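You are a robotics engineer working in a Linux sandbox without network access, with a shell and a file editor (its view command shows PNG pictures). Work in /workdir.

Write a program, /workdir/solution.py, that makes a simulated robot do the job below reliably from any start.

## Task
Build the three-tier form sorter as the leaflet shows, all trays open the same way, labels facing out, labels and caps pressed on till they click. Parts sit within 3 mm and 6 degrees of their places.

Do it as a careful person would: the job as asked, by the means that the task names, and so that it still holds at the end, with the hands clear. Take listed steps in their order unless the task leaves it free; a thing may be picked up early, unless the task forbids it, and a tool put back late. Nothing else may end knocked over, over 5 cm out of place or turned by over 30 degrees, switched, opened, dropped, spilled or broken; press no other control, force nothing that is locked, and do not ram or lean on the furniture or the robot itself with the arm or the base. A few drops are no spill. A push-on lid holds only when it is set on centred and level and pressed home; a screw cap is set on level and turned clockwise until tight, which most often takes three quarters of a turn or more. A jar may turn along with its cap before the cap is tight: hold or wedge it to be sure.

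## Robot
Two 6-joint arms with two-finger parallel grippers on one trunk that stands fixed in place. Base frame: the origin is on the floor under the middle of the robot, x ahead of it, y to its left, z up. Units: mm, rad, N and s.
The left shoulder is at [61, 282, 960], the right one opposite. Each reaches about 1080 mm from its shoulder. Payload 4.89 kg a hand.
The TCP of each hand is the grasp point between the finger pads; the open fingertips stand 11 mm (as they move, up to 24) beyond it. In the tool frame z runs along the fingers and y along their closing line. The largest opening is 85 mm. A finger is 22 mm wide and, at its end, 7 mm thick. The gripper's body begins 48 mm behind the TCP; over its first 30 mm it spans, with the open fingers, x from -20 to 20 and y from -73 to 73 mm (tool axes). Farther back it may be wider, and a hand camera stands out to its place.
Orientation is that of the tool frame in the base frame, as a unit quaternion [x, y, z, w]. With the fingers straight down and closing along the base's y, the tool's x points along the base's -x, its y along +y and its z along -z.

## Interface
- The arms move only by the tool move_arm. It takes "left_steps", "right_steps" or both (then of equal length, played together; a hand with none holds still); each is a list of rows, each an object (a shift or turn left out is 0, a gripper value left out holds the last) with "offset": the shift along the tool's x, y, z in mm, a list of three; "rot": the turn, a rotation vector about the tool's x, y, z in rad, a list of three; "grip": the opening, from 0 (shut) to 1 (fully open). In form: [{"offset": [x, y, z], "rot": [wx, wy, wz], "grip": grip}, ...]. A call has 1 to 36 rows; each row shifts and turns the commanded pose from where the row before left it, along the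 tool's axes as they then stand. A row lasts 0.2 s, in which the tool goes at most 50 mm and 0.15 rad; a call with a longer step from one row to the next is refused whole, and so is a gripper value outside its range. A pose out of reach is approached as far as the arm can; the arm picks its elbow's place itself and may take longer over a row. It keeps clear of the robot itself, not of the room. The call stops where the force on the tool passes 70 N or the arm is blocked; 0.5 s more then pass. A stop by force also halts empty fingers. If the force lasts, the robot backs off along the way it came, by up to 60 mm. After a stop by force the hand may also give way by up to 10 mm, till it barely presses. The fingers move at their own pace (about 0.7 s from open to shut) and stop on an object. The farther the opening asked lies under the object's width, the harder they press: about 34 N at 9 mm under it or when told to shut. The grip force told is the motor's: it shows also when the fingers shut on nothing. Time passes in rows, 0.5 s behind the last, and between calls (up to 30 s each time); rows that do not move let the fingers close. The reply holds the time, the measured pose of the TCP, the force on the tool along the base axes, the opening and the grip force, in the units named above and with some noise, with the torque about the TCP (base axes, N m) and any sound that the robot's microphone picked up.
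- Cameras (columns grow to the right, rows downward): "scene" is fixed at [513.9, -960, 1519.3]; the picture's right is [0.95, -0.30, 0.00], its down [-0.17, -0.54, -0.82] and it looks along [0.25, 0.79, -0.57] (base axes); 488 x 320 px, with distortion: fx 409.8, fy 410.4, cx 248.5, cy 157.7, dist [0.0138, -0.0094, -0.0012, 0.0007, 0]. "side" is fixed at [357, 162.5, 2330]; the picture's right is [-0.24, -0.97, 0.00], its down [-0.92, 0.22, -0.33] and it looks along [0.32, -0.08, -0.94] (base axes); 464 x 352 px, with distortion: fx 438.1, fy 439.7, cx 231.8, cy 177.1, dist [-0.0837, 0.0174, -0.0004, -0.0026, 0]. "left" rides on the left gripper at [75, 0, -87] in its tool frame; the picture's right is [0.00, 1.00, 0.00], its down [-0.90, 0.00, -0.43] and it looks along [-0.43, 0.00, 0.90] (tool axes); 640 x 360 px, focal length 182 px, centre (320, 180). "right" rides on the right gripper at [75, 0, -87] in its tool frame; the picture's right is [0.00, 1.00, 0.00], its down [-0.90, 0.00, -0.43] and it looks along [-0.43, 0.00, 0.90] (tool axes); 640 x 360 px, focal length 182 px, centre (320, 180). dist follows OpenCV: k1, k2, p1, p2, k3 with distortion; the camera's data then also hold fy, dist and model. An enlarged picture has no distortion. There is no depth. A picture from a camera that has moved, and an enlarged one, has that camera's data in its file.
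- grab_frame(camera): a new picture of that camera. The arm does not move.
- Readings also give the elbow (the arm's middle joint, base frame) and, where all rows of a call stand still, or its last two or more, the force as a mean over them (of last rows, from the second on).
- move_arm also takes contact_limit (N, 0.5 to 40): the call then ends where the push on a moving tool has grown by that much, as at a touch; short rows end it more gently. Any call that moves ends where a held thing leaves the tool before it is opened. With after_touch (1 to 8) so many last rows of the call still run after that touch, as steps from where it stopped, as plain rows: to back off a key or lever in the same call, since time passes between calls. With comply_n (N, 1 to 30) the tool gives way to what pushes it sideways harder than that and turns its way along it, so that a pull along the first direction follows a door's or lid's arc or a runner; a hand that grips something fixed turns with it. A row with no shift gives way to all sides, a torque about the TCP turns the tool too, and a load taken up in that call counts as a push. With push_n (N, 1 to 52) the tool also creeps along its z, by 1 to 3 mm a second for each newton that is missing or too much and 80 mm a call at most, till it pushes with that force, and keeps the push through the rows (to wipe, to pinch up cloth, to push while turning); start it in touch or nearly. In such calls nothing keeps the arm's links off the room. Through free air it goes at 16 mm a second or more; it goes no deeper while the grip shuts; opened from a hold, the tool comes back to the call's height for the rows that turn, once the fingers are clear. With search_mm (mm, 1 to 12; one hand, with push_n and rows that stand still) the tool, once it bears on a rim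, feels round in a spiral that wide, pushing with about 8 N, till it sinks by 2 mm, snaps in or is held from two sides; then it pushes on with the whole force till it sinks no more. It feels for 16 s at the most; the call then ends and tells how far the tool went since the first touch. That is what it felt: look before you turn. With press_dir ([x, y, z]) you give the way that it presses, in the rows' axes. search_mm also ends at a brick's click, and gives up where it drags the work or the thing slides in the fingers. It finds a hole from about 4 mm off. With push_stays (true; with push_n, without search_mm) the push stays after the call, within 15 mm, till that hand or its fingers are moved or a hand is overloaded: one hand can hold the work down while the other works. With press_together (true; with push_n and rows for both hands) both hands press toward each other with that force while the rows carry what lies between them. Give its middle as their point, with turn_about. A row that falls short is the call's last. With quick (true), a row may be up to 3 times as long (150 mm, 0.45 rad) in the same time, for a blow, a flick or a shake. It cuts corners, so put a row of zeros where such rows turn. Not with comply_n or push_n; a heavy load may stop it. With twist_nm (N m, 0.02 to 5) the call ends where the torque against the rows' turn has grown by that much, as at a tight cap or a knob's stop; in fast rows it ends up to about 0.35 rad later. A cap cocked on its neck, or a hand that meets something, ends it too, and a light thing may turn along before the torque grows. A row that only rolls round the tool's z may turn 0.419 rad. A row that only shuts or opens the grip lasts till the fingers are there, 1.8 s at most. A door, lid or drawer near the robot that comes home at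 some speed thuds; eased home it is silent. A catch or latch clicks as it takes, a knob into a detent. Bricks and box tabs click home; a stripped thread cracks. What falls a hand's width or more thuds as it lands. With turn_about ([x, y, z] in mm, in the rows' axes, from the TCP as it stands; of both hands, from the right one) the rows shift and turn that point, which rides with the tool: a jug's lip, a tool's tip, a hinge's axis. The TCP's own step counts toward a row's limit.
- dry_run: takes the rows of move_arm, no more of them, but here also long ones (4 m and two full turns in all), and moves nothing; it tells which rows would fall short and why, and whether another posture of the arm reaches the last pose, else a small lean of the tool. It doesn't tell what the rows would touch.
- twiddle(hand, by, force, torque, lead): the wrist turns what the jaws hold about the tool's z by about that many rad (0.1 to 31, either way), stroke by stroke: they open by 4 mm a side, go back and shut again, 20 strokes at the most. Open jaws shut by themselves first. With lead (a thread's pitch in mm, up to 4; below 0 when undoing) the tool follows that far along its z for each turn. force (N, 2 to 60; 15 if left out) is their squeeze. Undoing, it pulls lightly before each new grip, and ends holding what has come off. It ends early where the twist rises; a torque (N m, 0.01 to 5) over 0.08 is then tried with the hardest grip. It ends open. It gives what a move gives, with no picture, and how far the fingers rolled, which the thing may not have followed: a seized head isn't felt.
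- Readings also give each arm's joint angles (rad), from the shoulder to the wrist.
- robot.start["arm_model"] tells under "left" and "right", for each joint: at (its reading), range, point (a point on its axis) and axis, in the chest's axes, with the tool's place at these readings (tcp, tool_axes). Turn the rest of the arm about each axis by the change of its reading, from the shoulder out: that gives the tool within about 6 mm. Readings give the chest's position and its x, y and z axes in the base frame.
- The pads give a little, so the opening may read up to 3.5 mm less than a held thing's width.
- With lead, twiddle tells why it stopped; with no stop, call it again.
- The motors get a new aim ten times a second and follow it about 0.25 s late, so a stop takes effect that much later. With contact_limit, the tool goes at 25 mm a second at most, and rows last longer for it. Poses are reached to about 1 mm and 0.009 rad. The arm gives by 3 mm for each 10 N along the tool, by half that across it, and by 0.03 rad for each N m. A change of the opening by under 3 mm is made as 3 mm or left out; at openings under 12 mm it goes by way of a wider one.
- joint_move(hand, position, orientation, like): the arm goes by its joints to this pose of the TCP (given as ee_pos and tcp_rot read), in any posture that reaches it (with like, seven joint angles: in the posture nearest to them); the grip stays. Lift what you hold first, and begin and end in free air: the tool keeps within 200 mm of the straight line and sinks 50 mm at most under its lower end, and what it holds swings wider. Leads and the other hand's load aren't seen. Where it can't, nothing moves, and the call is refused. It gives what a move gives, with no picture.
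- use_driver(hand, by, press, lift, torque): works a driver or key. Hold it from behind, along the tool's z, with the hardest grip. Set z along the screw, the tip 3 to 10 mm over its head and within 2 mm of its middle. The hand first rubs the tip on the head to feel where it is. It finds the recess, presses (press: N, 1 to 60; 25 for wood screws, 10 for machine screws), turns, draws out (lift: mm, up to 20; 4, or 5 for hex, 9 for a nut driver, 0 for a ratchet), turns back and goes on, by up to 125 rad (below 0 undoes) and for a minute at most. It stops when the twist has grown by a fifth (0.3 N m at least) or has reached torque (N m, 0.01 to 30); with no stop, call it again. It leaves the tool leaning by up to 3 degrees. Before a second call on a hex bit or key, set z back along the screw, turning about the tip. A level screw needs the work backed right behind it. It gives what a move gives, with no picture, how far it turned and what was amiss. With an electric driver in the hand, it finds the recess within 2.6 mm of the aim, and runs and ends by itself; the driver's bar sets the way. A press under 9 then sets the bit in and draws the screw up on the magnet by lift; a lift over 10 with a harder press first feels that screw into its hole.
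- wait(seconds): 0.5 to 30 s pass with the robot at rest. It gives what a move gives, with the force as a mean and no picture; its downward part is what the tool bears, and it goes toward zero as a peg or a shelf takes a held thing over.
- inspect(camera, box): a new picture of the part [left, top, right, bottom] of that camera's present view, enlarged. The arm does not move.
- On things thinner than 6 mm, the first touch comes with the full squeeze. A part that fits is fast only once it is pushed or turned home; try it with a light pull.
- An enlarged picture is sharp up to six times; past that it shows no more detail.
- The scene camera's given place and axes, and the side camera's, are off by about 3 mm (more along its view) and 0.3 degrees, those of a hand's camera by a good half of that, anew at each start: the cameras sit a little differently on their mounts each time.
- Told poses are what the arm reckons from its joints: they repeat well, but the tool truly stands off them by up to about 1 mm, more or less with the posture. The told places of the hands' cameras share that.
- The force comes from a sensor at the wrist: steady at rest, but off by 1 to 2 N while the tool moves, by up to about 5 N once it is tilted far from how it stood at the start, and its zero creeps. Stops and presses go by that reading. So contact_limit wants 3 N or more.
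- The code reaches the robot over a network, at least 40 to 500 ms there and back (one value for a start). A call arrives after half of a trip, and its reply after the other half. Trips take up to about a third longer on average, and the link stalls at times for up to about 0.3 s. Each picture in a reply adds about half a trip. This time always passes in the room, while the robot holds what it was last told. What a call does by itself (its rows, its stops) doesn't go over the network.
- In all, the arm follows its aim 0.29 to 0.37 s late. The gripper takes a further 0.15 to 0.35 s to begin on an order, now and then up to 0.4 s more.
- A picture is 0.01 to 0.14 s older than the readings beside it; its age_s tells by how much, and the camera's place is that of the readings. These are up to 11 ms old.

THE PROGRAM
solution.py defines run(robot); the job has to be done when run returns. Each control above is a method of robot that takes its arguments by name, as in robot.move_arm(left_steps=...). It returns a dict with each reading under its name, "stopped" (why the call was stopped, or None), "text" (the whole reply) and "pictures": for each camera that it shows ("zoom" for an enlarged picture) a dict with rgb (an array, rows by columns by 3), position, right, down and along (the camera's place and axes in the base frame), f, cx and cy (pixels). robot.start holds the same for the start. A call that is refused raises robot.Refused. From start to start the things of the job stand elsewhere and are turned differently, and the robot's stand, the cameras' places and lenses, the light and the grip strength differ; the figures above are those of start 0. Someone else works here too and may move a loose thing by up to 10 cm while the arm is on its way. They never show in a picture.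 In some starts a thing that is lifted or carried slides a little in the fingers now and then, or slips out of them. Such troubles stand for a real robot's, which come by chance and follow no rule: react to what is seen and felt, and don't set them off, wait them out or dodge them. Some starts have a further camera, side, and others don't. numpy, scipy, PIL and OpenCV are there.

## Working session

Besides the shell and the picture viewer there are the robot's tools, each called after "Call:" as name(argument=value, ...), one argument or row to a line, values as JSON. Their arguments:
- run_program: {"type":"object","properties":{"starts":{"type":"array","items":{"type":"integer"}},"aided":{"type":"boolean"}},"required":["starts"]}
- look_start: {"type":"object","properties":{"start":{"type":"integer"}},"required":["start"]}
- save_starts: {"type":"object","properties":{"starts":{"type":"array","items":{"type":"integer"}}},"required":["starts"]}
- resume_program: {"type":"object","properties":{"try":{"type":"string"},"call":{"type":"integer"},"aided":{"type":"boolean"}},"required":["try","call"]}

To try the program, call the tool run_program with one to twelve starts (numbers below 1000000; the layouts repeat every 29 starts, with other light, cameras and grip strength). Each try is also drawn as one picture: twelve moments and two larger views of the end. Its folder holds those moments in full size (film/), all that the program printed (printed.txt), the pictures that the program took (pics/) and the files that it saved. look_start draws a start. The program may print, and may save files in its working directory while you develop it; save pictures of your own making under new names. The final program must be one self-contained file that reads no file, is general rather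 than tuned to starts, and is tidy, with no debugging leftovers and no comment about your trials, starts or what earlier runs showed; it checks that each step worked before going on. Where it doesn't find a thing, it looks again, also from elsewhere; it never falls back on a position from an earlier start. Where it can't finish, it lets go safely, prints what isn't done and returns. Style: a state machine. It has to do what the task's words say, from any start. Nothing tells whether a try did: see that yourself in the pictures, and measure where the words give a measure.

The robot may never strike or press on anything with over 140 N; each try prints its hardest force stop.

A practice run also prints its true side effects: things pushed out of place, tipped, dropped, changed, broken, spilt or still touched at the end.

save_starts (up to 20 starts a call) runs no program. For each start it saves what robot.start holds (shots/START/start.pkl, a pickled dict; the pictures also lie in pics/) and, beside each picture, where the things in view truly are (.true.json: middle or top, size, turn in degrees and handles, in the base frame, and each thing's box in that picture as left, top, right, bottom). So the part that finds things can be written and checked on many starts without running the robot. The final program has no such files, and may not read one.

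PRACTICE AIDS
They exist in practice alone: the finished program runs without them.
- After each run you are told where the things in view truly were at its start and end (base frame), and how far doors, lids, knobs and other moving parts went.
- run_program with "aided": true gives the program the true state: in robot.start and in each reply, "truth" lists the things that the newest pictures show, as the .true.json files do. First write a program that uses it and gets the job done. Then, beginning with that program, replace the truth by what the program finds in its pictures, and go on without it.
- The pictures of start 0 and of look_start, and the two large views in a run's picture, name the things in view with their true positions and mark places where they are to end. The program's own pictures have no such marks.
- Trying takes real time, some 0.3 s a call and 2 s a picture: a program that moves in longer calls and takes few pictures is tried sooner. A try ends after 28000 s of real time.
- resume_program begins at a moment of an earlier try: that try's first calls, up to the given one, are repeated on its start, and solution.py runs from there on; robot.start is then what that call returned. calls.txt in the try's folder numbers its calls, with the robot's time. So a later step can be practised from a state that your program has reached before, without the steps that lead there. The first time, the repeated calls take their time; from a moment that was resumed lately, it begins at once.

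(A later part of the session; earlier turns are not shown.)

```bash
cd /workdir; cat dev/k_work.py
```

```text
# ------------------------------------------------------- the state machine

HOVER = 45.0
MOST_SETBACKS, MOST_MOVES, MOST_LOOKS, MOST_SEARCHES, MOST_UNDONE = 12, 14, 30, 3, 8
NUDGES = [(0, 0, 0), (0, 0, 0), (1.3, 0, 0), (-1.3, 0, 0), (0, 1.5, 0), (0, -1.5, 0)]
CLICK_FORCES, SEATING_FORCES = (18, 30, 42, 52, 52), (15,)


class Builder:
    """Works through the leaflet. Each state is a method that returns the next state."""

    def __init__(self, robot):
        self.setbacks = Setback, robot.Refused, ValueError, cv2.error
        self.bench = Bench()
        self.arms = [Arm(robot, hand) for hand in HANDS]
        self.planner = Planner(self.bench, self.arms)
        self.eyes = Eyes(self.bench, self.arms, self.planner)
        self.todo, self.done, self.undone = list(self.bench.steps), [], 0
        self.count = collections.Counter()
        self.part = self.move = self.origin = self.place = None
        self.felt_home = False

    def run(self, state):
        while state is not None:
            checkpoint(self, state)
            try:
                state = state()
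            except self.setbacks as setback:
                print(f"Setback: {setback}")
                note("SETBACK", setback, "" if isinstance(setback, Setback) else __import__("traceback").format_exc())
                self.count["setbacks"] += 1
                state = self.recover if self.count["setbacks"] <= MOST_SETBACKS else self.give_up

    def survey(self):
        self.eyes.survey(self.count["setbacks"])
        self.bench.trays[0].seat = np.eye(4)
        self.count.clear()
        return self.choose

    def choose(self):
        """Picks the part for the next step, a stray one first, and what is to be done with it."""
        if not self.count["audits"] and (not self.todo or self.todo[0].choices[0] in self.bench.trays):
            return self.audit
        if not self.todo:
            return self.finish
        if self.count["moves"] > MOST_MOVES or self.count["looks"] > MOST_LOOKS:
            return self.give_up
        bench, step = self.bench, self.todo[0]
        goal = bench.goal(step)
        loose = sorted((part for part in step.choices if part.seat is None), key=lambda part: not part.stray)
        known = [part for part in loose if part.pose is not None]
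        for part in loose:
            part.homes["seat"] = goal
            if part.pose is None and (not known or (part.stray and not self.count["searches"])):
                self.part = part
                return self.search if self.count["searches"] < MOST_SEARCHES else self.give_up
        aside = goal[:3, 3] + 4 * (goal[1, 3] - bench.trays[0].pose[1, 3]) * Y
        for self.part in sorted(known, key=lambda part: (not part.stray, np.linalg.norm(part.pose[:3, 3] - aside))):
            state = self.next_for(self.part, goal)
            if state is not None:
                return state
        for part in known:
            part.sure = False
        raise Setback(f"no way is found to take the {step.name}")

    def audit(self):
        """Before a tier is covered or the job ends: takes up again each step whose part has left its seat."""
        bench = self.bench
        self.eyes.review(0)
        for step, part in self.done[::-1]:
            if step.support is bench.top_tray() and not self.eyes.still_seated(part):
                print(f"Undone: {step.name}")
                self.done = [each for each in self.done if each[1] is not part]
                self.todo.insert(0, step)
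                self.undone += 1
                part.seat, part.last_seen = None, part.pose[:3, 3]
                part.lose()
        self.count["audits"] += 1
        return self.choose if self.undone <= MOST_UNDONE else self.give_up

    def next_for(self, part, goal):
        """The state that brings this part nearer to its goal, or None."""
        planner = self.planner
        if not part.sure:
            return self.examine
        if not part.doubtful and self.in_seat(part, goal):
            self.felt_home = False
            return self.press
        move = None if part.doubtful else planner.plan(part, goal) or planner.plan(part, goal, 4.0)
        if move is None or move.risk > 4:
            for other in self.bench.things():
                if not other.sure and gap_between(other.pose, part.pose)[0] < 50 + other.shape.size:
                    self.part = other
                    return self.examine
            if move is None or not part.laid_out:
                rough = planner.fishing(part)
                if move is None or (rough is not None and rough.risk < move.risk - 2.5):
                    move = rough
        if move is None or (move.risk > 7.5 and self.count["moves"] > 2):
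            if self.count["drags"] < 4 and planner.dragging(part) is not None:
                return self.drag
        if move is None:
            return None
        note("move", self.todo[0].name, move.arm.hand, move.risk, move.width, move.final, move.pick, move.place)
        self.move, self.count["tries"] = move, 0
        self.count["moves"] += 1
        return self.fetch

    def in_seat(self, part, goal):
        """Whether the part is in its seat, or on its way down into it."""
        offsets = part.offsets(goal)
        return (np.abs(offsets[:, :2]).max() < 4.5
                and -4.5 < offsets[:, 2].min() and offsets[:, 2].max() < max(part.kind.entry - 2, 7))

    def search(self):
        self.eyes.search(self.part, self.count["searches"])
        if not self.part.sure:
            self.part.stray = self.part in self.bench.trays
            self.count["searches"] += 1
        return self.choose

    def examine(self):
        self.count["looks"] += 1
        self.eyes.examine(self.part)
        return self.choose

    def drag(self):
        """Draws a part that no hold can reach a little way out of its corner, or pushes the divider out."""
        part = self.part
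        arm, tool, way = self.planner.dragging(part)
        self.count["drags"] += 1
        note("drag", arm.hand, tool, way)
        if part is self.bench.divider:
            self.touch(arm, tool, 0)
            arm.feel(shifted(arm.pose, 80 * way), 7)
        elif self.touch(arm, tool, 7):
            arm.push(5, 10, 24 * way)
        part.sure = False
        arm.rise(HOVER)
        return self.choose

    def fetch(self):
        """Looks at the part once more from right over it, grips it and lifts it."""
        part, move, arm = self.part, self.move, self.move.arm
        rough = move.place is None
        spare = self.planner.spare(move.pick, move.width, self.bench.obstacles(part), 24)
        opening = min(move.width + max(spare, move.spare), 85)
        part.last_seen = part.pose[:3, 3]
        self.planner.misses.append(move.pick)
        self.eyes.park(self.planner.other(arm))
        self.eyes.bring(arm, raised(move.pick, HOVER), opening)
        views = [self.eyes.close_view(arm, part)]
        spin = 0.0 if part.shape.round and abs(part.pose[2, 2]) > 0.99 else min(3 / part.shape.size, 0.1)
        found = self.eyes.refit(part, views, (3, 3, 0.4, 0.005, 0.005, spin), 0.45)
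        if found is None and not (part.doubtful and self.eyes.painted(part, part.pose, views) > 0.7):
            part.sure = False
            raise Setback(f"the {part.name} is not where it was")
        found = part.pose if found is None else found
        pick, part.pose = found @ inverse(part.pose) @ move.pick, found
        self.origin = pick @ inverse(move.hold)
        arm.go(raised(pick, 22))
        met = arm.feel(pick, 8) and gap_between(arm.pose, pick)[0] > 1.5
        miss = inverse(pick) @ arm.pose
        if not met:
            arm.grip(0)
        note("gripped", met, miss[:3, 3], rotvec(miss[:3, :3]), arm.opening, arm.force)
        if met or arm.opening < 1.5 or abs(arm.opening + 0.5 - move.width) > (7 if rough else 2.4):
            part.sure = False
            arm.grip(opening)
            arm.go(raised(pick, HOVER))
            raise Setback(f"the {part.name} was not gripped as meant")
        arm.take(part, move.hold @ frame(miss[:3, 3] * (1, 0, 1), turn(Y * rotvec(miss[:3, :3]))))
        self.planner.misses.pop()
        part.stray, part.clicked = True, False
        arm.rise(HOVER)
        if rough:
            return self.hand_over if part is self.bench.divider else self.lay_out
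        return self.carry

    def hand_over(self):
        """Passes the part to the other hand, which takes it as its seat needs."""
        part, giver = self.part, self.move.arm
        pose, move = self.planner.meeting(giver, self.bench.goal(self.todo[0]))
        taker = move.arm
        self.eyes.bring(giver, pose)
        self.eyes.bring(taker, move.pick @ frame(-90 * Z), move.width + move.spare)
        self.eyes.in_hand(giver, [self.eyes.close_view(giver, part)])
        pick = part.pose @ move.hold
        taker.go(pick @ frame(-30 * Z))
        met = taker.feel(pick, 6)
        if not met:
            taker.grip(0)
        note("taken", met, taker.opening, taker.force, giver.force)
        if met or abs(taker.opening - move.width) > 2:
            taker.grip(move.width + move.spare)
            taker.go(pick @ frame(-90 * Z))
            raise Setback(f"the {part.name} was not taken over")
        taker.take(part, move.hold)
        giver.load, self.move = None, move
        giver.grip(giver.opening + 12)
        giver.go(giver.pose @ frame(-90 * Z))
        return self.carry

    def carry(self):
        """Brings the part high over its place and looks how it sits in the fingers."""
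        part, move, arm = self.part, self.move, self.move.arm
        self.eyes.park(self.planner.other(arm))
        self.place = self.planner.placing(arm, [self.bench.goal(self.todo[0]) if move.final else move.place])
        if self.place is None:
            return self.lay_out
        self.eyes.bring(arm, shifted(self.place, Z * min(part.kind.entry + 40, HEADROOM)) @ arm.hold)
        self.eyes.in_hand(arm, [self.eyes.close_view(arm, part, 22)])
        if self.planner.gaps(arm, (self.place @ arm.hold)[None], hand_balls(round(arm.opening)))[0] < -2.5:
            return self.lay_out
        return self.line_up if move.final else self.set_down

    def line_up(self):
        """Finds the seat with the camera that sees the part. A tray hides it, so it is held aside."""
        part, arm, support = self.part, self.move.arm, self.todo[0].support
        tray = part in self.bench.trays
        aside = unit((part.pose - arm.pose)[:3, 3] @ part.pose[:3, 1] * part.pose[:3, 1]) * 70 + 24 * Z
        over = shifted(self.place, Z * (part.kind.entry + 12)) @ arm.hold
        arm.go(arm.reachable([shifted(over, aside - back * X) for back in range(0, 61, 10)]) if tray else over)
        found = self.eyes.line_up(arm, support, self.count["tries"] > 0)
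        self.place = found @ inverse(support.pose) @ self.place
        self.bench.move_tower(found)
        for height in (36, 14) if tray else ():
            arm.go(shifted(self.place, Z * (part.kind.entry + height)) @ arm.hold)
        return self.insert

    def insert(self):
        """Lowers the part into its seat and lets go. Where it bears on the rim, it is lifted again."""
        part, arm, entry = self.part, self.move.arm, self.part.kind.entry
        nudge = self.place[:3, :3] @ NUDGES[self.count["tries"] % len(NUDGES)]
        tool = shifted(self.place, nudge) @ arm.hold

        def height():
            return arm.pose[2, 3] - tool[2, 3]

        arm.clicked = False
        touched = arm.feel(shifted(tool, Z * (entry + 3)), 6)
        note("over", arm.pose[:3, 3] - tool[:3, 3], rotvec(arm.pose[:3, :3] @ tool[:3, :3].T), arm.force)
        touched = touched or arm.feel(shifted(tool, -8 * Z), 5)
        note("down", touched, arm.pose[:3, 3] - tool[:3, 3], rotvec(arm.pose[:3, :3] @ tool[:3, :3].T), arm.force)
        if touched and part.shape.round and entry - 4.5 < height() < entry + 2:
            arm.push(10, 3, search_mm=3)
            note("searched", arm.pose[:3, 3] - tool[:3, 3], arm.force)
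        if not arm.clicked and not (touched and height() < entry - 2.5):
            arm.rise(entry + 25 - height())
            raise Setback(f"the {part.name} does not go in")
        part.clicked, self.felt_home = arm.clicked, abs(height()) < 2.5
        self.let_go(arm)
        part.pose = self.place
        return self.check

    def lay_out(self):
        """Takes the load to where it can be let go: into the open, or a large or tall part back to its rack."""
        part, arm = self.part, self.move.arm
        self.place = None
        if part.shape.size > 50:
            self.place = self.planner.placing(arm, [part.homes.get("rack", self.origin)])
        elif part in self.bench.risers and abs(self.origin[2, 2]) > 0.95:
            self.place = self.planner.placing(arm, [self.origin])
        for like in (self.origin, part.pose):
            if self.place is None:
                self.place = self.planner.laying(arm, like)
        if self.place is None:
            raise Setback(f"no room is found for the {part.name}")
        self.planner.misses.append(self.move.pick)
        self.move = self.move._replace(place=None, final=False)
        self.eyes.bring(arm, shifted(self.place, Z * HOVER) @ arm.hold)
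        return self.set_down

    def set_down(self):
        """Lowers the part till it bears, and lets go."""
        part, arm = self.part, self.move.arm
        tool, rough = self.place @ arm.hold, self.move.place is None
        touched = not rough and arm.feel(shifted(tool, 4 * Z), 6)
        touched = touched or arm.feel(shifted(tool, -12 * Z), 4)
        note("laid", touched, arm.pose[:3, 3] - tool[:3, 3], rotvec(arm.pose[:3, :3] @ tool[:3, :3].T), arm.force)
        exact = not rough and gap_between(arm.pose, tool)[0] < 3
        self.let_go(arm)
        part.laid_out, part.last_seen = True, part.pose[:3, 3]
        if exact:
            part.pose = self.place
        part.sure = exact and not part.shape.round
        return self.choose

    def let_go(self, arm):
        part, arm.load = arm.load, None
        arm.grip(arm.opening + self.planner.spare(arm.pose, arm.opening, self.bench.obstacles(part), 16))
        arm.go(raised(arm.pose, HOVER))

    def check(self):
        """Looks whether the part sits in its seat."""
        part, goal = self.part, self.bench.goal(self.todo[0])
        arm = min(self.arms, key=lambda each: gap_between(each.pose, goal)[0])
        found = self.eyes.refit(part, [self.eyes.close_view(arm, part)], (1.5, 1.5, 2.5, 0.03, 0.03, 0.02))
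        part.pose = part.pose if found is None else found
        if not part.clicked and (found is None or not self.in_seat(part, goal)):
            part.sure = False
            raise Setback(f"the {part.name} is not seen in its seat")
        if part in self.bench.labels + self.bench.caps:
            return self.tick if part.clicked else self.press
        return self.tick if self.felt_home and part.offsets(goal)[:, 2].max() < 4.5 else self.press

    def touch(self, arm, tool, deeper):
        """Lowers the shut fingertips to a pose and a little deeper; tells whether they met something."""
        self.eyes.park(self.planner.other(arm))
        self.eyes.bring(arm, shifted(tool, 30 * Z), 0)
        arm.grip(0)
        arm.clicked = False
        return arm.feel(shifted(tool, -deeper * Z), 4)

    def press(self):
        """Presses the part home with the shut fingertips: a label or a cap ever harder, till it clicks."""
        part, goal = self.part, self.bench.goal(self.todo[0])
        clicks = part in self.bench.labels + self.bench.caps
        self.count["moves"] += 1
        if self.count["moves"] > MOST_MOVES + 3:
            return self.give_up
        corners = [(x, y, 0) for x, y in HOLES] if part in self.bench.trays else [(0, 0, 0)]
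        corner = max(corners, key=lambda each: apply(part.pose, each)[2])
        top = apply(goal, corner) + Z * part.shape.most[2]
        found = self.planner.pressing(top, self.bench.obstacles(part))
        if found is None:
            raise Setback(f"no way is found to press the {part.name}")
        arm, tool = found
        touched = self.touch(arm, tool, 5)
        note("touch", arm.hand, touched, arm.pose[:3, 3] - tool[:3, 3], arm.force)
        for force in CLICK_FORCES if clicks else SEATING_FORCES:
            if touched and not arm.clicked and not part.clicked:
                stopped = arm.push(force, 5)
                note("pushed", force, arm.pose[:3, 3] - tool[:3, 3], arm.force, arm.clicked, stopped)
        self.felt_home = touched and arm.pose[2, 3] - tool[2, 3] < 2.5
        arm.go(shifted(tool, HOVER * Z))
        part.clicked |= arm.clicked
        if not clicks:
            part.pose = goal
            return self.check
        if not part.clicked:
            part.sure = False
            raise Setback(f"the {part.name} does not click")
        return self.tick

    def tick(self):
        step = self.todo.pop(0)
        self.part.pose, self.part.seat = self.bench.goal(step), step.seat
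        self.done.append((step, self.part))
        self.count.clear()
        self.eyes.duds = []
        print(f"Done: {step.name}")
        return self.choose

    def recover(self):
        """Takes stock after a setback and goes on from how things stand."""
        if self.bench.trays[0].seat is None:
            return self.survey
        for arm in self.arms:
            if arm.load is not None:
                arm.grip(0)
                if arm.opening < 1.5:
                    part, arm.load = arm.load, None
                    print(f"The {part.name} has slipped out of the {arm.hand} hand")
                    part.last_seen, part.laid_out, self.count["searches"] = part.pose[:3, 3], False, 0
                    part.lose()
                    arm.rise(80)
            if np.linalg.norm(arm.force) > 12:
                arm.rise(30)
        self.count["tries"] += 1
        self.count["audits"] = 0
        if self.move is None or self.move.arm.load is None:
            self.eyes.review(self.count["setbacks"] - 1)
            return self.choose
        if self.count["tries"] == 2:
            self.eyes.review(self.count["setbacks"] - 1)
        if self.move.place is None:
            return self.hand_over if self.part is self.bench.divider and self.count["tries"] < 3 else self.lay_out
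        return self.carry if self.count["tries"] < len(NUDGES) else self.lay_out

    def finish(self):
        for arm in self.arms:
            self.eyes.park(arm)
        print("The sorter is built.")

    def give_up(self):
        """Puts down what is held, takes the hands away and tells what is left to do."""
        regardless = contextlib.suppress(*self.setbacks)
        for arm in self.arms:
            with regardless:
                if arm.load is not None:
                    self.lay_out()
                    self.set_down()
            with regardless:
                if arm.load is not None:
                    arm.feel(shifted(arm.pose, (TABLE_HEIGHT - arm.pose[2, 3]) * Z), 4)
                    self.let_go(arm)
        for arm in self.arms:
            with regardless:
                self.eyes.park(arm)
        print("Not done:", ", ".join(step.name for step in self.todo) or "the hands are not clear")
```

```bash
cd /workdir; cat dev/z_dev.py; cat dev/e9.py; cat dev/g_arm.py; cat dev/h_bench.py
```

```text
# ---- development only
import pickle, os, json, time
np.set_printoptions(precision=2, suppress=True, linewidth=200)
DEV = dict(calls=0, kept=0, clock=0.0)
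def _fmt(x):
    if isinstance(x, np.ndarray):
        if x.shape == (4, 4): return f"<{x[0,3]:.1f} {x[1,3]:.1f} {x[2,3]:.1f} x{x[:3,0].round(2)} z{x[:3,2].round(2)}>"
        return str(x.round(3 if np.abs(x).max() < .2 else 1).tolist()).replace(',', '')
    if isinstance(x, (float, np.floating)): return f"{x:.2f}"
    return str(x)
def note(*a):
    open('log.txt', 'a').write(f"{DEV['calls']:4d} " + ' '.join(map(_fmt, a)) + '\n')
def _slim(v):
    return dict(jpg=cv2.imencode('.png', np.clip(np.exp(v.tone) - 14, 0, 255).round().astype(np.uint8))[1] if not hasattr(v, 'raw') else cv2.imencode('.png', v.raw)[1], f=v.f, cx=v.cx + .5, cy=v.cy + .5, camera=v.camera, blockers=[_body(b) for b in v.blockers])
def _body(b): return (dict(b[0].__dict__), b[1])
def keep(tag, **kw):
    kw['views'] = [_slim(v) for v in kw['views']]; kw['bodies'] = [_body(b) for b in kw['bodies']]
    pickle.dump(kw, open(f"k{DEV['calls']:04d}_{tag}.pkl", 'wb'))
_vi = View.__init__
def _vinit(s, picture, *a):
    s.raw = np.ascontiguousarray(np.asarray(picture['rgb'])[..., :3]).round().clip(0, 255).astype(np.uint8); _vi(s, picture, *a)
View.__init__ = _vinit
class Counted:
    def __init__(s, r): s._r = r; s.start = r.start; s.Refused = r.Refused
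    def __getattr__(s, n):
        f = getattr(s._r, n)
        def g(**kw):
            DEV['calls'] += 1
            r = f(**kw); DEV['clock'] = r.get('clock', DEV['clock']); DEV['last'] = r
            extra = {k: v for k, v in r.items() if v and k not in ('text', 'pictures', 'truth', 'clock') and not k.startswith(('left', 'right', 'chest', 'stopped in', 'stops so'))}
            if 'changed by as much' in str(extra.get('stopped')): del extra['stopped']
            if extra and n == 'move_arm': note('   reply', extra)
            return r
        return g
def _dump(o, b):
    if isinstance(o, Part): return ('P', b.bench.parts.index(o))
    if isinstance(o, Arm): return ('A', b.arms.index(o))
    if isinstance(o, Step): return ('S', o.name)
    if isinstance(o, Shape): return ('H', dict(o.__dict__))
    if isinstance(o, Move): return ('M', [_dump(x, b) for x in o])
    if type(o) is dict and o and type(next(iter(o.values()))) is tuple: return ('D', {k: _dump(v, b) for k, v in o.items()})
    if type(o) is list: return ('L', [_dump(x, b) for x in o])
    if type(o) is tuple: return ('T', [_dump(x, b) for x in o])
    return ('V', o)
def _load(t, b):
    k, o = t
    if k == 'H': s = Shape.__new__(Shape); s.__dict__.update(o); return s
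    if k == 'D': return {a: _load(v, b) for a, v in o.items()}
    if k in 'LTM': o = [_load(x, b) for x in o]
    return dict(P=lambda: b.bench.parts[o], A=lambda: b.arms[o], S=lambda: next(s for s in b.bench.steps if s.name == o), M=lambda: Move(*o), T=lambda: tuple(o)).get(k, lambda: o)()
SKIP = ('setbacks', 'bench', 'arms', 'planner', 'eyes', 'robot', 'kinematics', 'kind', 'shape', 'steps', 'parts')
def _objs(b): return [b, b.bench, b.eyes, *b.arms, *b.bench.parts]
def checkpoint(b, state):
    note('==', state.__name__, f"t={DEV['clock']:.0f} cpu={time.process_time():.0f}")
    start = dict(b.arms[0].robot.start)
    start['pictures'] = {k: dict(p, rgb=np.zeros(p['rgb'].shape[:2] + (0,))) for k, p in start['pictures'].items()}
    objs = [{k: _dump(v, b) for k, v in o.__dict__.items() if k not in SKIP} for o in _objs(b)]
    pickle.dump(dict(state=state.__name__, start=start, objs=objs), open(f"c{DEV['calls']:04d}.pkl", 'wb'))
    if DEV.get('until') and DEV['until'](b, state): raise SystemExit
def restore(robot, path):
    c = pickle.load(open(path, 'rb')); robot.start = c['start']; b = Builder(robot)
    for o, d in zip(_objs(b), c['objs']): o.__dict__.update({k: _load(v, b) for k, v in d.items()})
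    if len(getattr(b.bench, 'ground', ())) == 3: b.bench.racks = dict(zip((-1, 1), b.bench.__dict__.pop('ground')[1:]))
    return b, getattr(b, c['state'])
def inject(b, chances, seed=0):
    """Test hook: the program's own hand lets go in mid-carry."""
    rng = np.random.default_rng(seed + int(abs(b.arms[0].pose[0, 3]) * 10)); travel = Arm.travel; left = dict(chances)
    def t(s, legs, opening=None):
        k = s.load.name.split()[-1] if s.load is not None else None
        rows = s._rows(legs, True)
        if k in left and len(rows) > 7 and left[k][1] > 0 and rng.random() < left[k][0]:
            left[k] = (left[k][0], left[k][1] - 1); n = rng.integers(0, len(rows)); rows[n]['grip'] = min((s.opening + (30 if k == 'tray' else 14)) / 85, 1)
            s._run(rows[:n + 3]); s.robot.wait(seconds=1); note('INJECTED', s.load.name, s.load.pose[:3, 3])
            if k == 'tray': part, s.load = s.load, None; s.rise(50); s.load, s.hold = part, inverse(part.pose) @ s.pose
            raise Setback('injected drop')
        return travel(s, legs, opening)
    Arm.travel = t
def run(robot):
    robot = Counted(robot)
    if RESUME:
        DEV['calls'] = int(RESUME[-8:-4]); b, state = restore(robot, RESUME)
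    else:
        b = Builder(robot); state = b.survey
    try:
        if 'experiment' in globals(): state = experiment(b, state)
        b.run(state)
    except SystemExit: pass
def experiment(b, state):
    inject(b, {'riser': (0.25, 2), 'cap': (0.25, 2), 'label': (0.25, 2), 'divider': (0.6, 1), 'tray': (0.25, 1)}, int(b.arms[0].robot.start['pictures']['left']['rgb'].sum() % 1000))
    return state


# ---------------------------------------------------------------- the arms

ROW_SHIFT, ROW_TURN = 45.0, 0.14


def paced(leg, tail):
    """Poses along a leg, one for each row, so that the tool starts and stops gently."""
    gaps = [gap_between(a, b) for a, b in zip(leg, leg[1:])]
    lengths = np.cumsum([0] + [max(d / ROW_SHIFT, a / ROW_TURN, 1e-9) for d, a in gaps])
    for count in itertools.count(1):
        k = np.arange(count)
        steps = np.minimum(0.97, 0.35 * np.minimum(k + 1, count - k))
        if steps.sum() >= lengths[-1]:
            break
    marks = np.cumsum(steps) * lengths[-1] / steps.sum()
    if tail and lengths[-1] - np.append(0, marks)[-2] > 0.13:
        marks = np.insert(marks, -1, marks[-1] - 0.06)
    places = np.interp(marks, lengths, np.arange(len(leg)))
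    return [blend(leg[i], leg[i + 1], place - i)
            for place, i in zip(places, np.minimum(places.astype(int), len(leg) - 2))]


class Arm:
    """One arm with its gripper and camera, and what it holds."""

    def __init__(self, robot, hand):
        self.robot, self.hand = robot, hand
        self.kinematics = Kinematics(robot.start, hand)
        self.load = self.hold = self.grasp = self.plumb = None
        self.clicked = False
        self.gains = np.ones(3)
        self._read(robot.start)
        self.mount = inverse(self.pose) @ told_camera(robot.start["pictures"][hand])
        self.trim = np.eye(4)

    def _read(self, reply):
        self.pose = frame(reply[self.hand + "_ee_pos"],
                          Rotation.from_quat(reply[self.hand + "_tcp_rot"]).as_matrix())
        self.opening = reply[self.hand + "_gripper_width"]
        self.force = np.array(reply[self.hand + "_wrist_force"], float)
        heard = str(reply.get("heard", ""))
        self.clicked |= "snap" in heard or "click" in heard
        if self.load is not None:
            self.load.pose = self.pose @ inverse(self.hold)

    def _run(self, rows, **options):
        """Plays the rows; tells why they stopped, if they did."""
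        for first in range(0, len(rows), 36):
            reply = self.robot.move_arm(**{self.hand + "_steps": rows[first:first + 36]}, **options)
            self._read(reply)
            if reply["stopped"]:
                return reply["stopped"]
        return None

    def _rows(self, legs, tail):
        poses = [self.pose] + [pose for leg in legs for pose in paced(leg, tail and leg is legs[-1])]
        steps = [inverse(a) @ b for a, b in zip(poses, poses[1:])]
        return [{"offset": step[:3, 3].tolist(), "rot": rotvec(step[:3, :3]).tolist()} for step in steps]

    def travel(self, legs, opening=None):
        """Follows a route through free air, setting the fingers on its last leg."""
        rows = self._rows(legs, True)
        if opening is not None:
            rows[-min(len(rows), 6)]["grip"] = opening / 85
        stopped, goal = self._run(rows), legs[-1][-1]
        if not stopped and gap_between(self.pose, goal)[0] > 2:
            stopped = self._run(self._rows([[self.pose, goal]], True))
        distance, angle = gap_between(self.pose, goal)
        if stopped or distance > 6 or angle > 0.06:
            raise Setback(f"the {self.hand} arm fell short: {stopped}")

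    def go(self, pose):
        self.travel([[self.pose, pose]])

    def feel(self, pose, limit):
        """Goes slowly to the pose; tells whether something was touched on the way."""
        stopped = self._run(self._rows([[self.pose, pose]], False), contact_limit=limit)
        if stopped and "left the tool" in stopped:
            raise Setback(f"the {self.hand} arm fell short: {stopped}")
        return bool(stopped)

    def grip(self, opening):
        self._run([{"grip": min(opening / 85, 1.0)}])

    def take(self, part, hold):
        """Notes the load, the tool's pose in its frame, and which way was down as it was gripped."""
        self.load, self.hold, self.grasp, self.plumb = part, hold, hold, self.downward()

    def downward(self):
        """The way down between the finger pads, in the tool frame."""
        return unit(-self.pose[2, :3] * (1, 0, 1))

    def reachable(self, poses):
        """The first of the poses that the arm can take, else the one that it comes nearest to."""
        return poses[np.minimum(self.kinematics.solve(np.array(poses))[1], 0.03).argmax()]

    def rise(self, by):
        """Goes straight up, as far as the arm reaches."""
        self.go(self.reachable([shifted(self.pose, Z * height) for height in np.linspace(by, 1, 8)]))

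    def push(self, force, rows, slide=(0, 0, 0), **options):
        """Pushes straight down with this force for so many rows, sliding so far meanwhile."""
        row = {"offset": (np.array(slide) @ self.pose[:3, :3] / rows).tolist()}
        return self._run([row] * rows, push_n=force, press_dir=(-self.pose[2, :3]).tolist(), **options)

    def camera(self, poses):
        return poses @ self.mount @ self.trim

    def glimpse(self, poses, points):
        """Where points lie in the camera's whole picture, for tool poses (n, 4, 4)."""
        picture, camera = self.robot.start["pictures"][self.hand], self.camera(poses)
        v = (np.reshape(points, (-1, 3)) - camera[..., None, :3, 3]) @ camera[..., :3, :3]
        return (picture["cx"], picture["cy"]) + picture["f"] * v[..., :2] / np.maximum(v[..., 2:], 1.0)

    def picture(self, point=None, radius=0.0):
        """The whole picture, or the enlarged part of it that shows a ball round the point."""
        if point is None:
            picture = self.robot.grab_frame(camera=self.hand)["pictures"][self.hand]
        else:
            size = np.array(self.robot.start["pictures"][self.hand]["rgb"].shape[1::-1], float)
            axes = self.camera(self.pose)[:3, :3].T
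            uv = self.glimpse(self.pose, point + radius * np.vstack([axes, -axes]))
            half = size * np.clip((np.ptp(uv, axis=0) / size).max(), 1 / 6, 1) / 2
            middle = np.clip((uv.min(0) + uv.max(0)) / 2, half, size - half)
            box = np.append(middle - half, middle + half).tolist()
            picture = self.robot.inspect(camera=self.hand, box=box)["pictures"]["zoom"]
        self.pose = told_camera(picture) @ inverse(self.mount)
        return dict(picture, rgb=np.asarray(picture["rgb"])[..., :3] * self.gains)

    def calibrate(self):
        """Finds how the camera truly sits and its colour cast, by how it sees the open fingers."""
        views = [View(self.picture(apply(self.pose, (0, y, 5)), 14), self.mount) for y in (-45, 45)]
        fingers, spread = finger_lines(self.opening), [4.5] * 3 + [0.004] * 3
        found = max((fit(fingers, frame(self.mount[:3, :3] @ offset), views, spread, about=self.mount[:3, 3])
                     for offset in itertools.product((0, -4, 4), (0, -4, 4), (0, -6, 6))),
                    key=lambda each: each.share)
        if found.share < 0.7:
            raise Setback(f"the {self.hand} camera does not show its fingers")
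        self.trim = inverse(self.mount) @ inverse(found.pose) @ self.mount
        plate = np.array([(11, y, z) for y in (44.5, 46, 47.5) for z in range(-8, 5)], float)
        grey = np.exp(np.median([view.read(view.tone, view.project(apply(found.pose, plate * (1, side, 1))))
                                 for view, side in zip(views, (-1, 1))], (0, 1))) - 14
        self.gains = self.gains * np.clip(grey.mean() / grey, 0.75, 1.33)
        note("gains", self.hand, (100 * self.gains).round(), found.share)

    def hand_balls(self):
        """Balls in the tool frame that fill the hand and its load."""
        balls = hand_balls(round(min(self.opening, 85)))
        if self.load is None:
            return balls
        points = self.load.shape.points
        points = apply(inverse(self.hold), points[::1 + len(points) // 70])
        return np.vstack([balls, np.column_stack([points, np.zeros(len(points))])])

    def posture(self, poses):
        """Joint angles for tool poses, and the room left; there is none where the camera meets the forearm."""
        q, room = self.kinematics.solve(poses)
        _, at = self.kinematics.links(q)
        camera = placed(poses, np.array([CAMERA_BALL[:3]]))[:, 0] - at["end"]
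        along = unit(at["elbow"] - at["end"])
        off = camera - along * np.maximum((camera * along).sum(1, keepdims=True), 0)
        return q, np.minimum(room, (np.linalg.norm(off, axis=1) - CAMERA_BALL[3] - 52) / 100)

    def link_balls(self, q):
        """Middles (n, m, 3) and radii of balls that fill the arm for joint angles (n, 6)."""
        _, at = self.kinematics.links(q)
        lateral, n, e, z = self.kinematics.lateral, at["n"], at["e"], at["z"]
        outward = n * self.kinematics.side
        rods = [(self.kinematics.base + lateral[1] * n, at["elbow"] + lateral[1] * n, 65, 6),
                (at["elbow"] + 10 * outward, at["elbow"] + lateral[1] * n, 70, 3),
                (at["elbow"] + lateral[3] * n, at["end"] + lateral[3] * n, 55, 9),
                (at["end"] + 8 * outward, at["bend"], 55, 4),
                (at["bend"] - 20 * e, at["centre"], 55, 3),
                (at["centre"] - 20 * z, at["centre"] + 150 * z, 53, 4)]
        middles = [a + share * (b - a) for a, b, _, count in rods for share in np.linspace(0, 1, count)]
        return np.stack(middles, 1), np.repeat([rod[2] for rod in rods], [rod[3] for rod in rods])


# ------------------------------------------------- what is known of the bench

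TABLE_HEIGHT = 740.0
TABLE_SHAPE = Shape([[(0, 750), (-1200, 0), (-40, 0)]], pitch=5000)
COLOURS = ("blue", "green", "red")
Step = collections.namedtuple("Step", "name choices support seat")


@functools.lru_cache(maxsize=None)
def lump(radius):
    """Stands in for a thing that has only been sighted."""
    return Shape(rods=[(0, 0, -10, max(12, radius / 2.6), radius, radius)], pitch=100)


class Bench:
    """The table, what stands fast on it, the parts of the kit, and the steps of the leaflet."""

    def __init__(self):
        kinds = make_kinds()
        self.trays = [Part(f"{colour} tray", kinds["top tray" if colour == "red" else "tray"], colour)
                      for colour in COLOURS]
        self.labels = [Part(f"{colour} label", kinds["label"], colour) for colour in COLOURS]
        self.risers = [Part("riser", kinds["riser"], "pale") for _ in range(8)]
        self.caps = [Part("cap", kinds["cap"], "black") for _ in range(4)]
        self.divider = Part("divider", kinds["divider"], "pale")
        self.parts = [*self.trays, *self.labels, *self.risers, *self.caps, self.divider]
        self.table = None
        self.racks, self.backdrop = {}, []
        self.steps = list(self._leaflet())

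    def _leaflet(self):
        """The steps in their order. A seat is given in the frame of the base tray."""
        corners = [f"{'rear' if x > 0 else 'front'} {'left' if y > 0 else 'right'}" for x, y in HOLES]
        for tier, (tray, label) in enumerate(zip(self.trays, self.labels)):
            floor = tier * TIER
            if tier > 0:
                yield Step(tray.name, [tray], self.trays[tier - 1], frame(Z * floor))
            if tier == 2:
                yield Step("divider", [self.divider], tray, frame((GUIDE_X, 0, floor + 24)))
            yield Step(label.name, [label], tray, frame((-115.5, 0, floor + 26)))
            name, choices, height = ("cap", self.caps, 7) if tier == 2 else ("riser", self.risers, 20)
            for corner, (x, y) in zip(corners, HOLES):
                yield Step(f"{corner} {name} on the {tray.name}", choices, tray,
                           frame((x, y, floor + TRAY_HEIGHT + height)))

    def things(self, *without):
        return [part for part in self.parts if part.pose is not None and part not in without]

    def solids(self, *without):
        """The bodies whose shapes and places are known well."""
        ground = [] if self.table is None else [(TABLE_SHAPE, self.table), *self.racks.values()]
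        return ground + [(part.shape, part.pose) for part in self.things(*without) if part.sure]

    def obstacles(self, *without):
        """All that a hand has to keep clear of."""
        lumps = [(lump(round(part.shape.size)), part.pose) for part in self.things(*without) if not part.sure]
        return self.solids(*without) + self.backdrop + lumps

    def surface(self, eye, ray):
        """Where a ray first meets a known surface, or None."""
        points = eye + np.arange(40, 1200, 1.5)[:, None] * ray
        solid = clearance(points[:, None], 0.0, self.solids(), 1.0) < 0
        return points[solid.argmax()] if solid.any() else None

    def by_colour(self, part, points):
        """Whether the part would stand out by its colour at each of these points."""
        tray = self.trays[self.labels.index(part)] if part in self.labels else None
        if tray is None or tray.pose is None:
            return np.full(len(points), part.colour != "pale")
        return (np.abs(apply(inverse(tray.pose), points) - 18 * Z) > (130, 96, 34)).any(1)

    def inland(self, points):
        """Whether points lie well behind the table's front edge."""
        return apply(inverse(self.table), points)[..., 0] > 130

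    def goal(self, step):
        return self.trays[0].pose @ step.seat

    def top_tray(self):
        return [tray for tray in self.trays if tray.seat is not None][-1]

    def move_tower(self, pose):
        """Takes a new pose of the topmost built-in tray for all that is built together."""
        base = flat_frame(*pose[:2, 3], TABLE_HEIGHT, yaw_of(pose))
        for part in self.parts:
            if part.seat is not None:
                part.pose = base @ part.seat

    def move_rack(self, side, pose):
        """Takes a new pose of a rack for all that lies on it."""
        shape, was = self.racks[side]
        self.racks[side] = shape, pose

        def carried(thing):
            local = inverse(was) @ thing
            return pose @ local if (np.abs(local[:3, 3] - shape.middle) < shape.most - shape.middle)[:2].all() else thing

        for part in self.parts:
            if "rack" in part.homes:
                part.homes["rack"] = carried(part.homes["rack"])
            if part.pose is not None and part.seat is None and part not in self.trays:
                part.pose = carried(part.pose)

    def levels(self, points, *without):
        """The height of the topmost known surface at each of the points' places."""
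        heights = np.arange(TABLE_HEIGHT + 230.5, TABLE_HEIGHT - 2, -1.0)
        column = points[:, None] * (1, 1, 0) + heights[:, None] * Z
        solid = clearance(column.reshape(-1, 1, 3), 0.0, self.solids(*without), 1.0) < 0
        solid = solid.reshape(len(points), -1)
        return np.where(solid.any(1), heights[solid.argmax(1)] + 0.5, 0.0)

    def settled(self, part, pose):
        """The pose with a round part's y axis level, and laid flat where it nearly lies flat."""
        R = pose[:3, :3]
        if part.shape.round and abs(R[2, 2]) < 0.995:
            R = axes_from(R[:, 2], np.cross(Z, R[:, 2]))
        up = np.abs(R[2]).argmax()
        flat = frame(pose[:3, 3], swing(R[:, up] * np.sign(R[2, up]), Z) @ R)
        points = apply(flat, part.shape.points)
        drop = points[:, 2].min() - self.levels(pose[None, :3, 3], part)[0]
        if part.shape.size * math.acos(min(abs(R[2, up]), 1)) < 2.8 and abs(drop) < 2:
            return shifted(flat, -drop * Z)
        return frame(pose[:3, 3], R)

    def clearings(self, part):
        """Level places with room round them, where a small part can be laid down."""
        spots = level_grid(self.table, np.arange(48, 340, 24), np.arange(-1100, -99, 25), 0).reshape(-1, 3)
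        ring = np.array([turn(Z * angle)[:, 0] for angle in np.arange(8) * np.pi / 4])
        spots[:, 2] = self.levels(spots, part)
        above = spots[:, None] + np.vstack([Z, Z + 22 * ring]) * (1, 1, 26)
        room = clearance(above, 0.0, self.obstacles(part))
        spots = spots[(room > 24) & (spots[:, 2] < TABLE_HEIGHT + 20)]
        round_about = self.levels((spots[:, None] + 38 * ring).reshape(-1, 3), part).reshape(-1, 8)
        spots = spots[(round_about == spots[:, 2:]).all(1)]
        for tray in self.things(part):
            if tray in self.trays and (tray.colour == part.colour or tray.seat is not None):
                spots = spots[(np.abs(apply(inverse(tray.pose), spots)[:, :2]) > (117, 83)).any(1)]
        return spots
```

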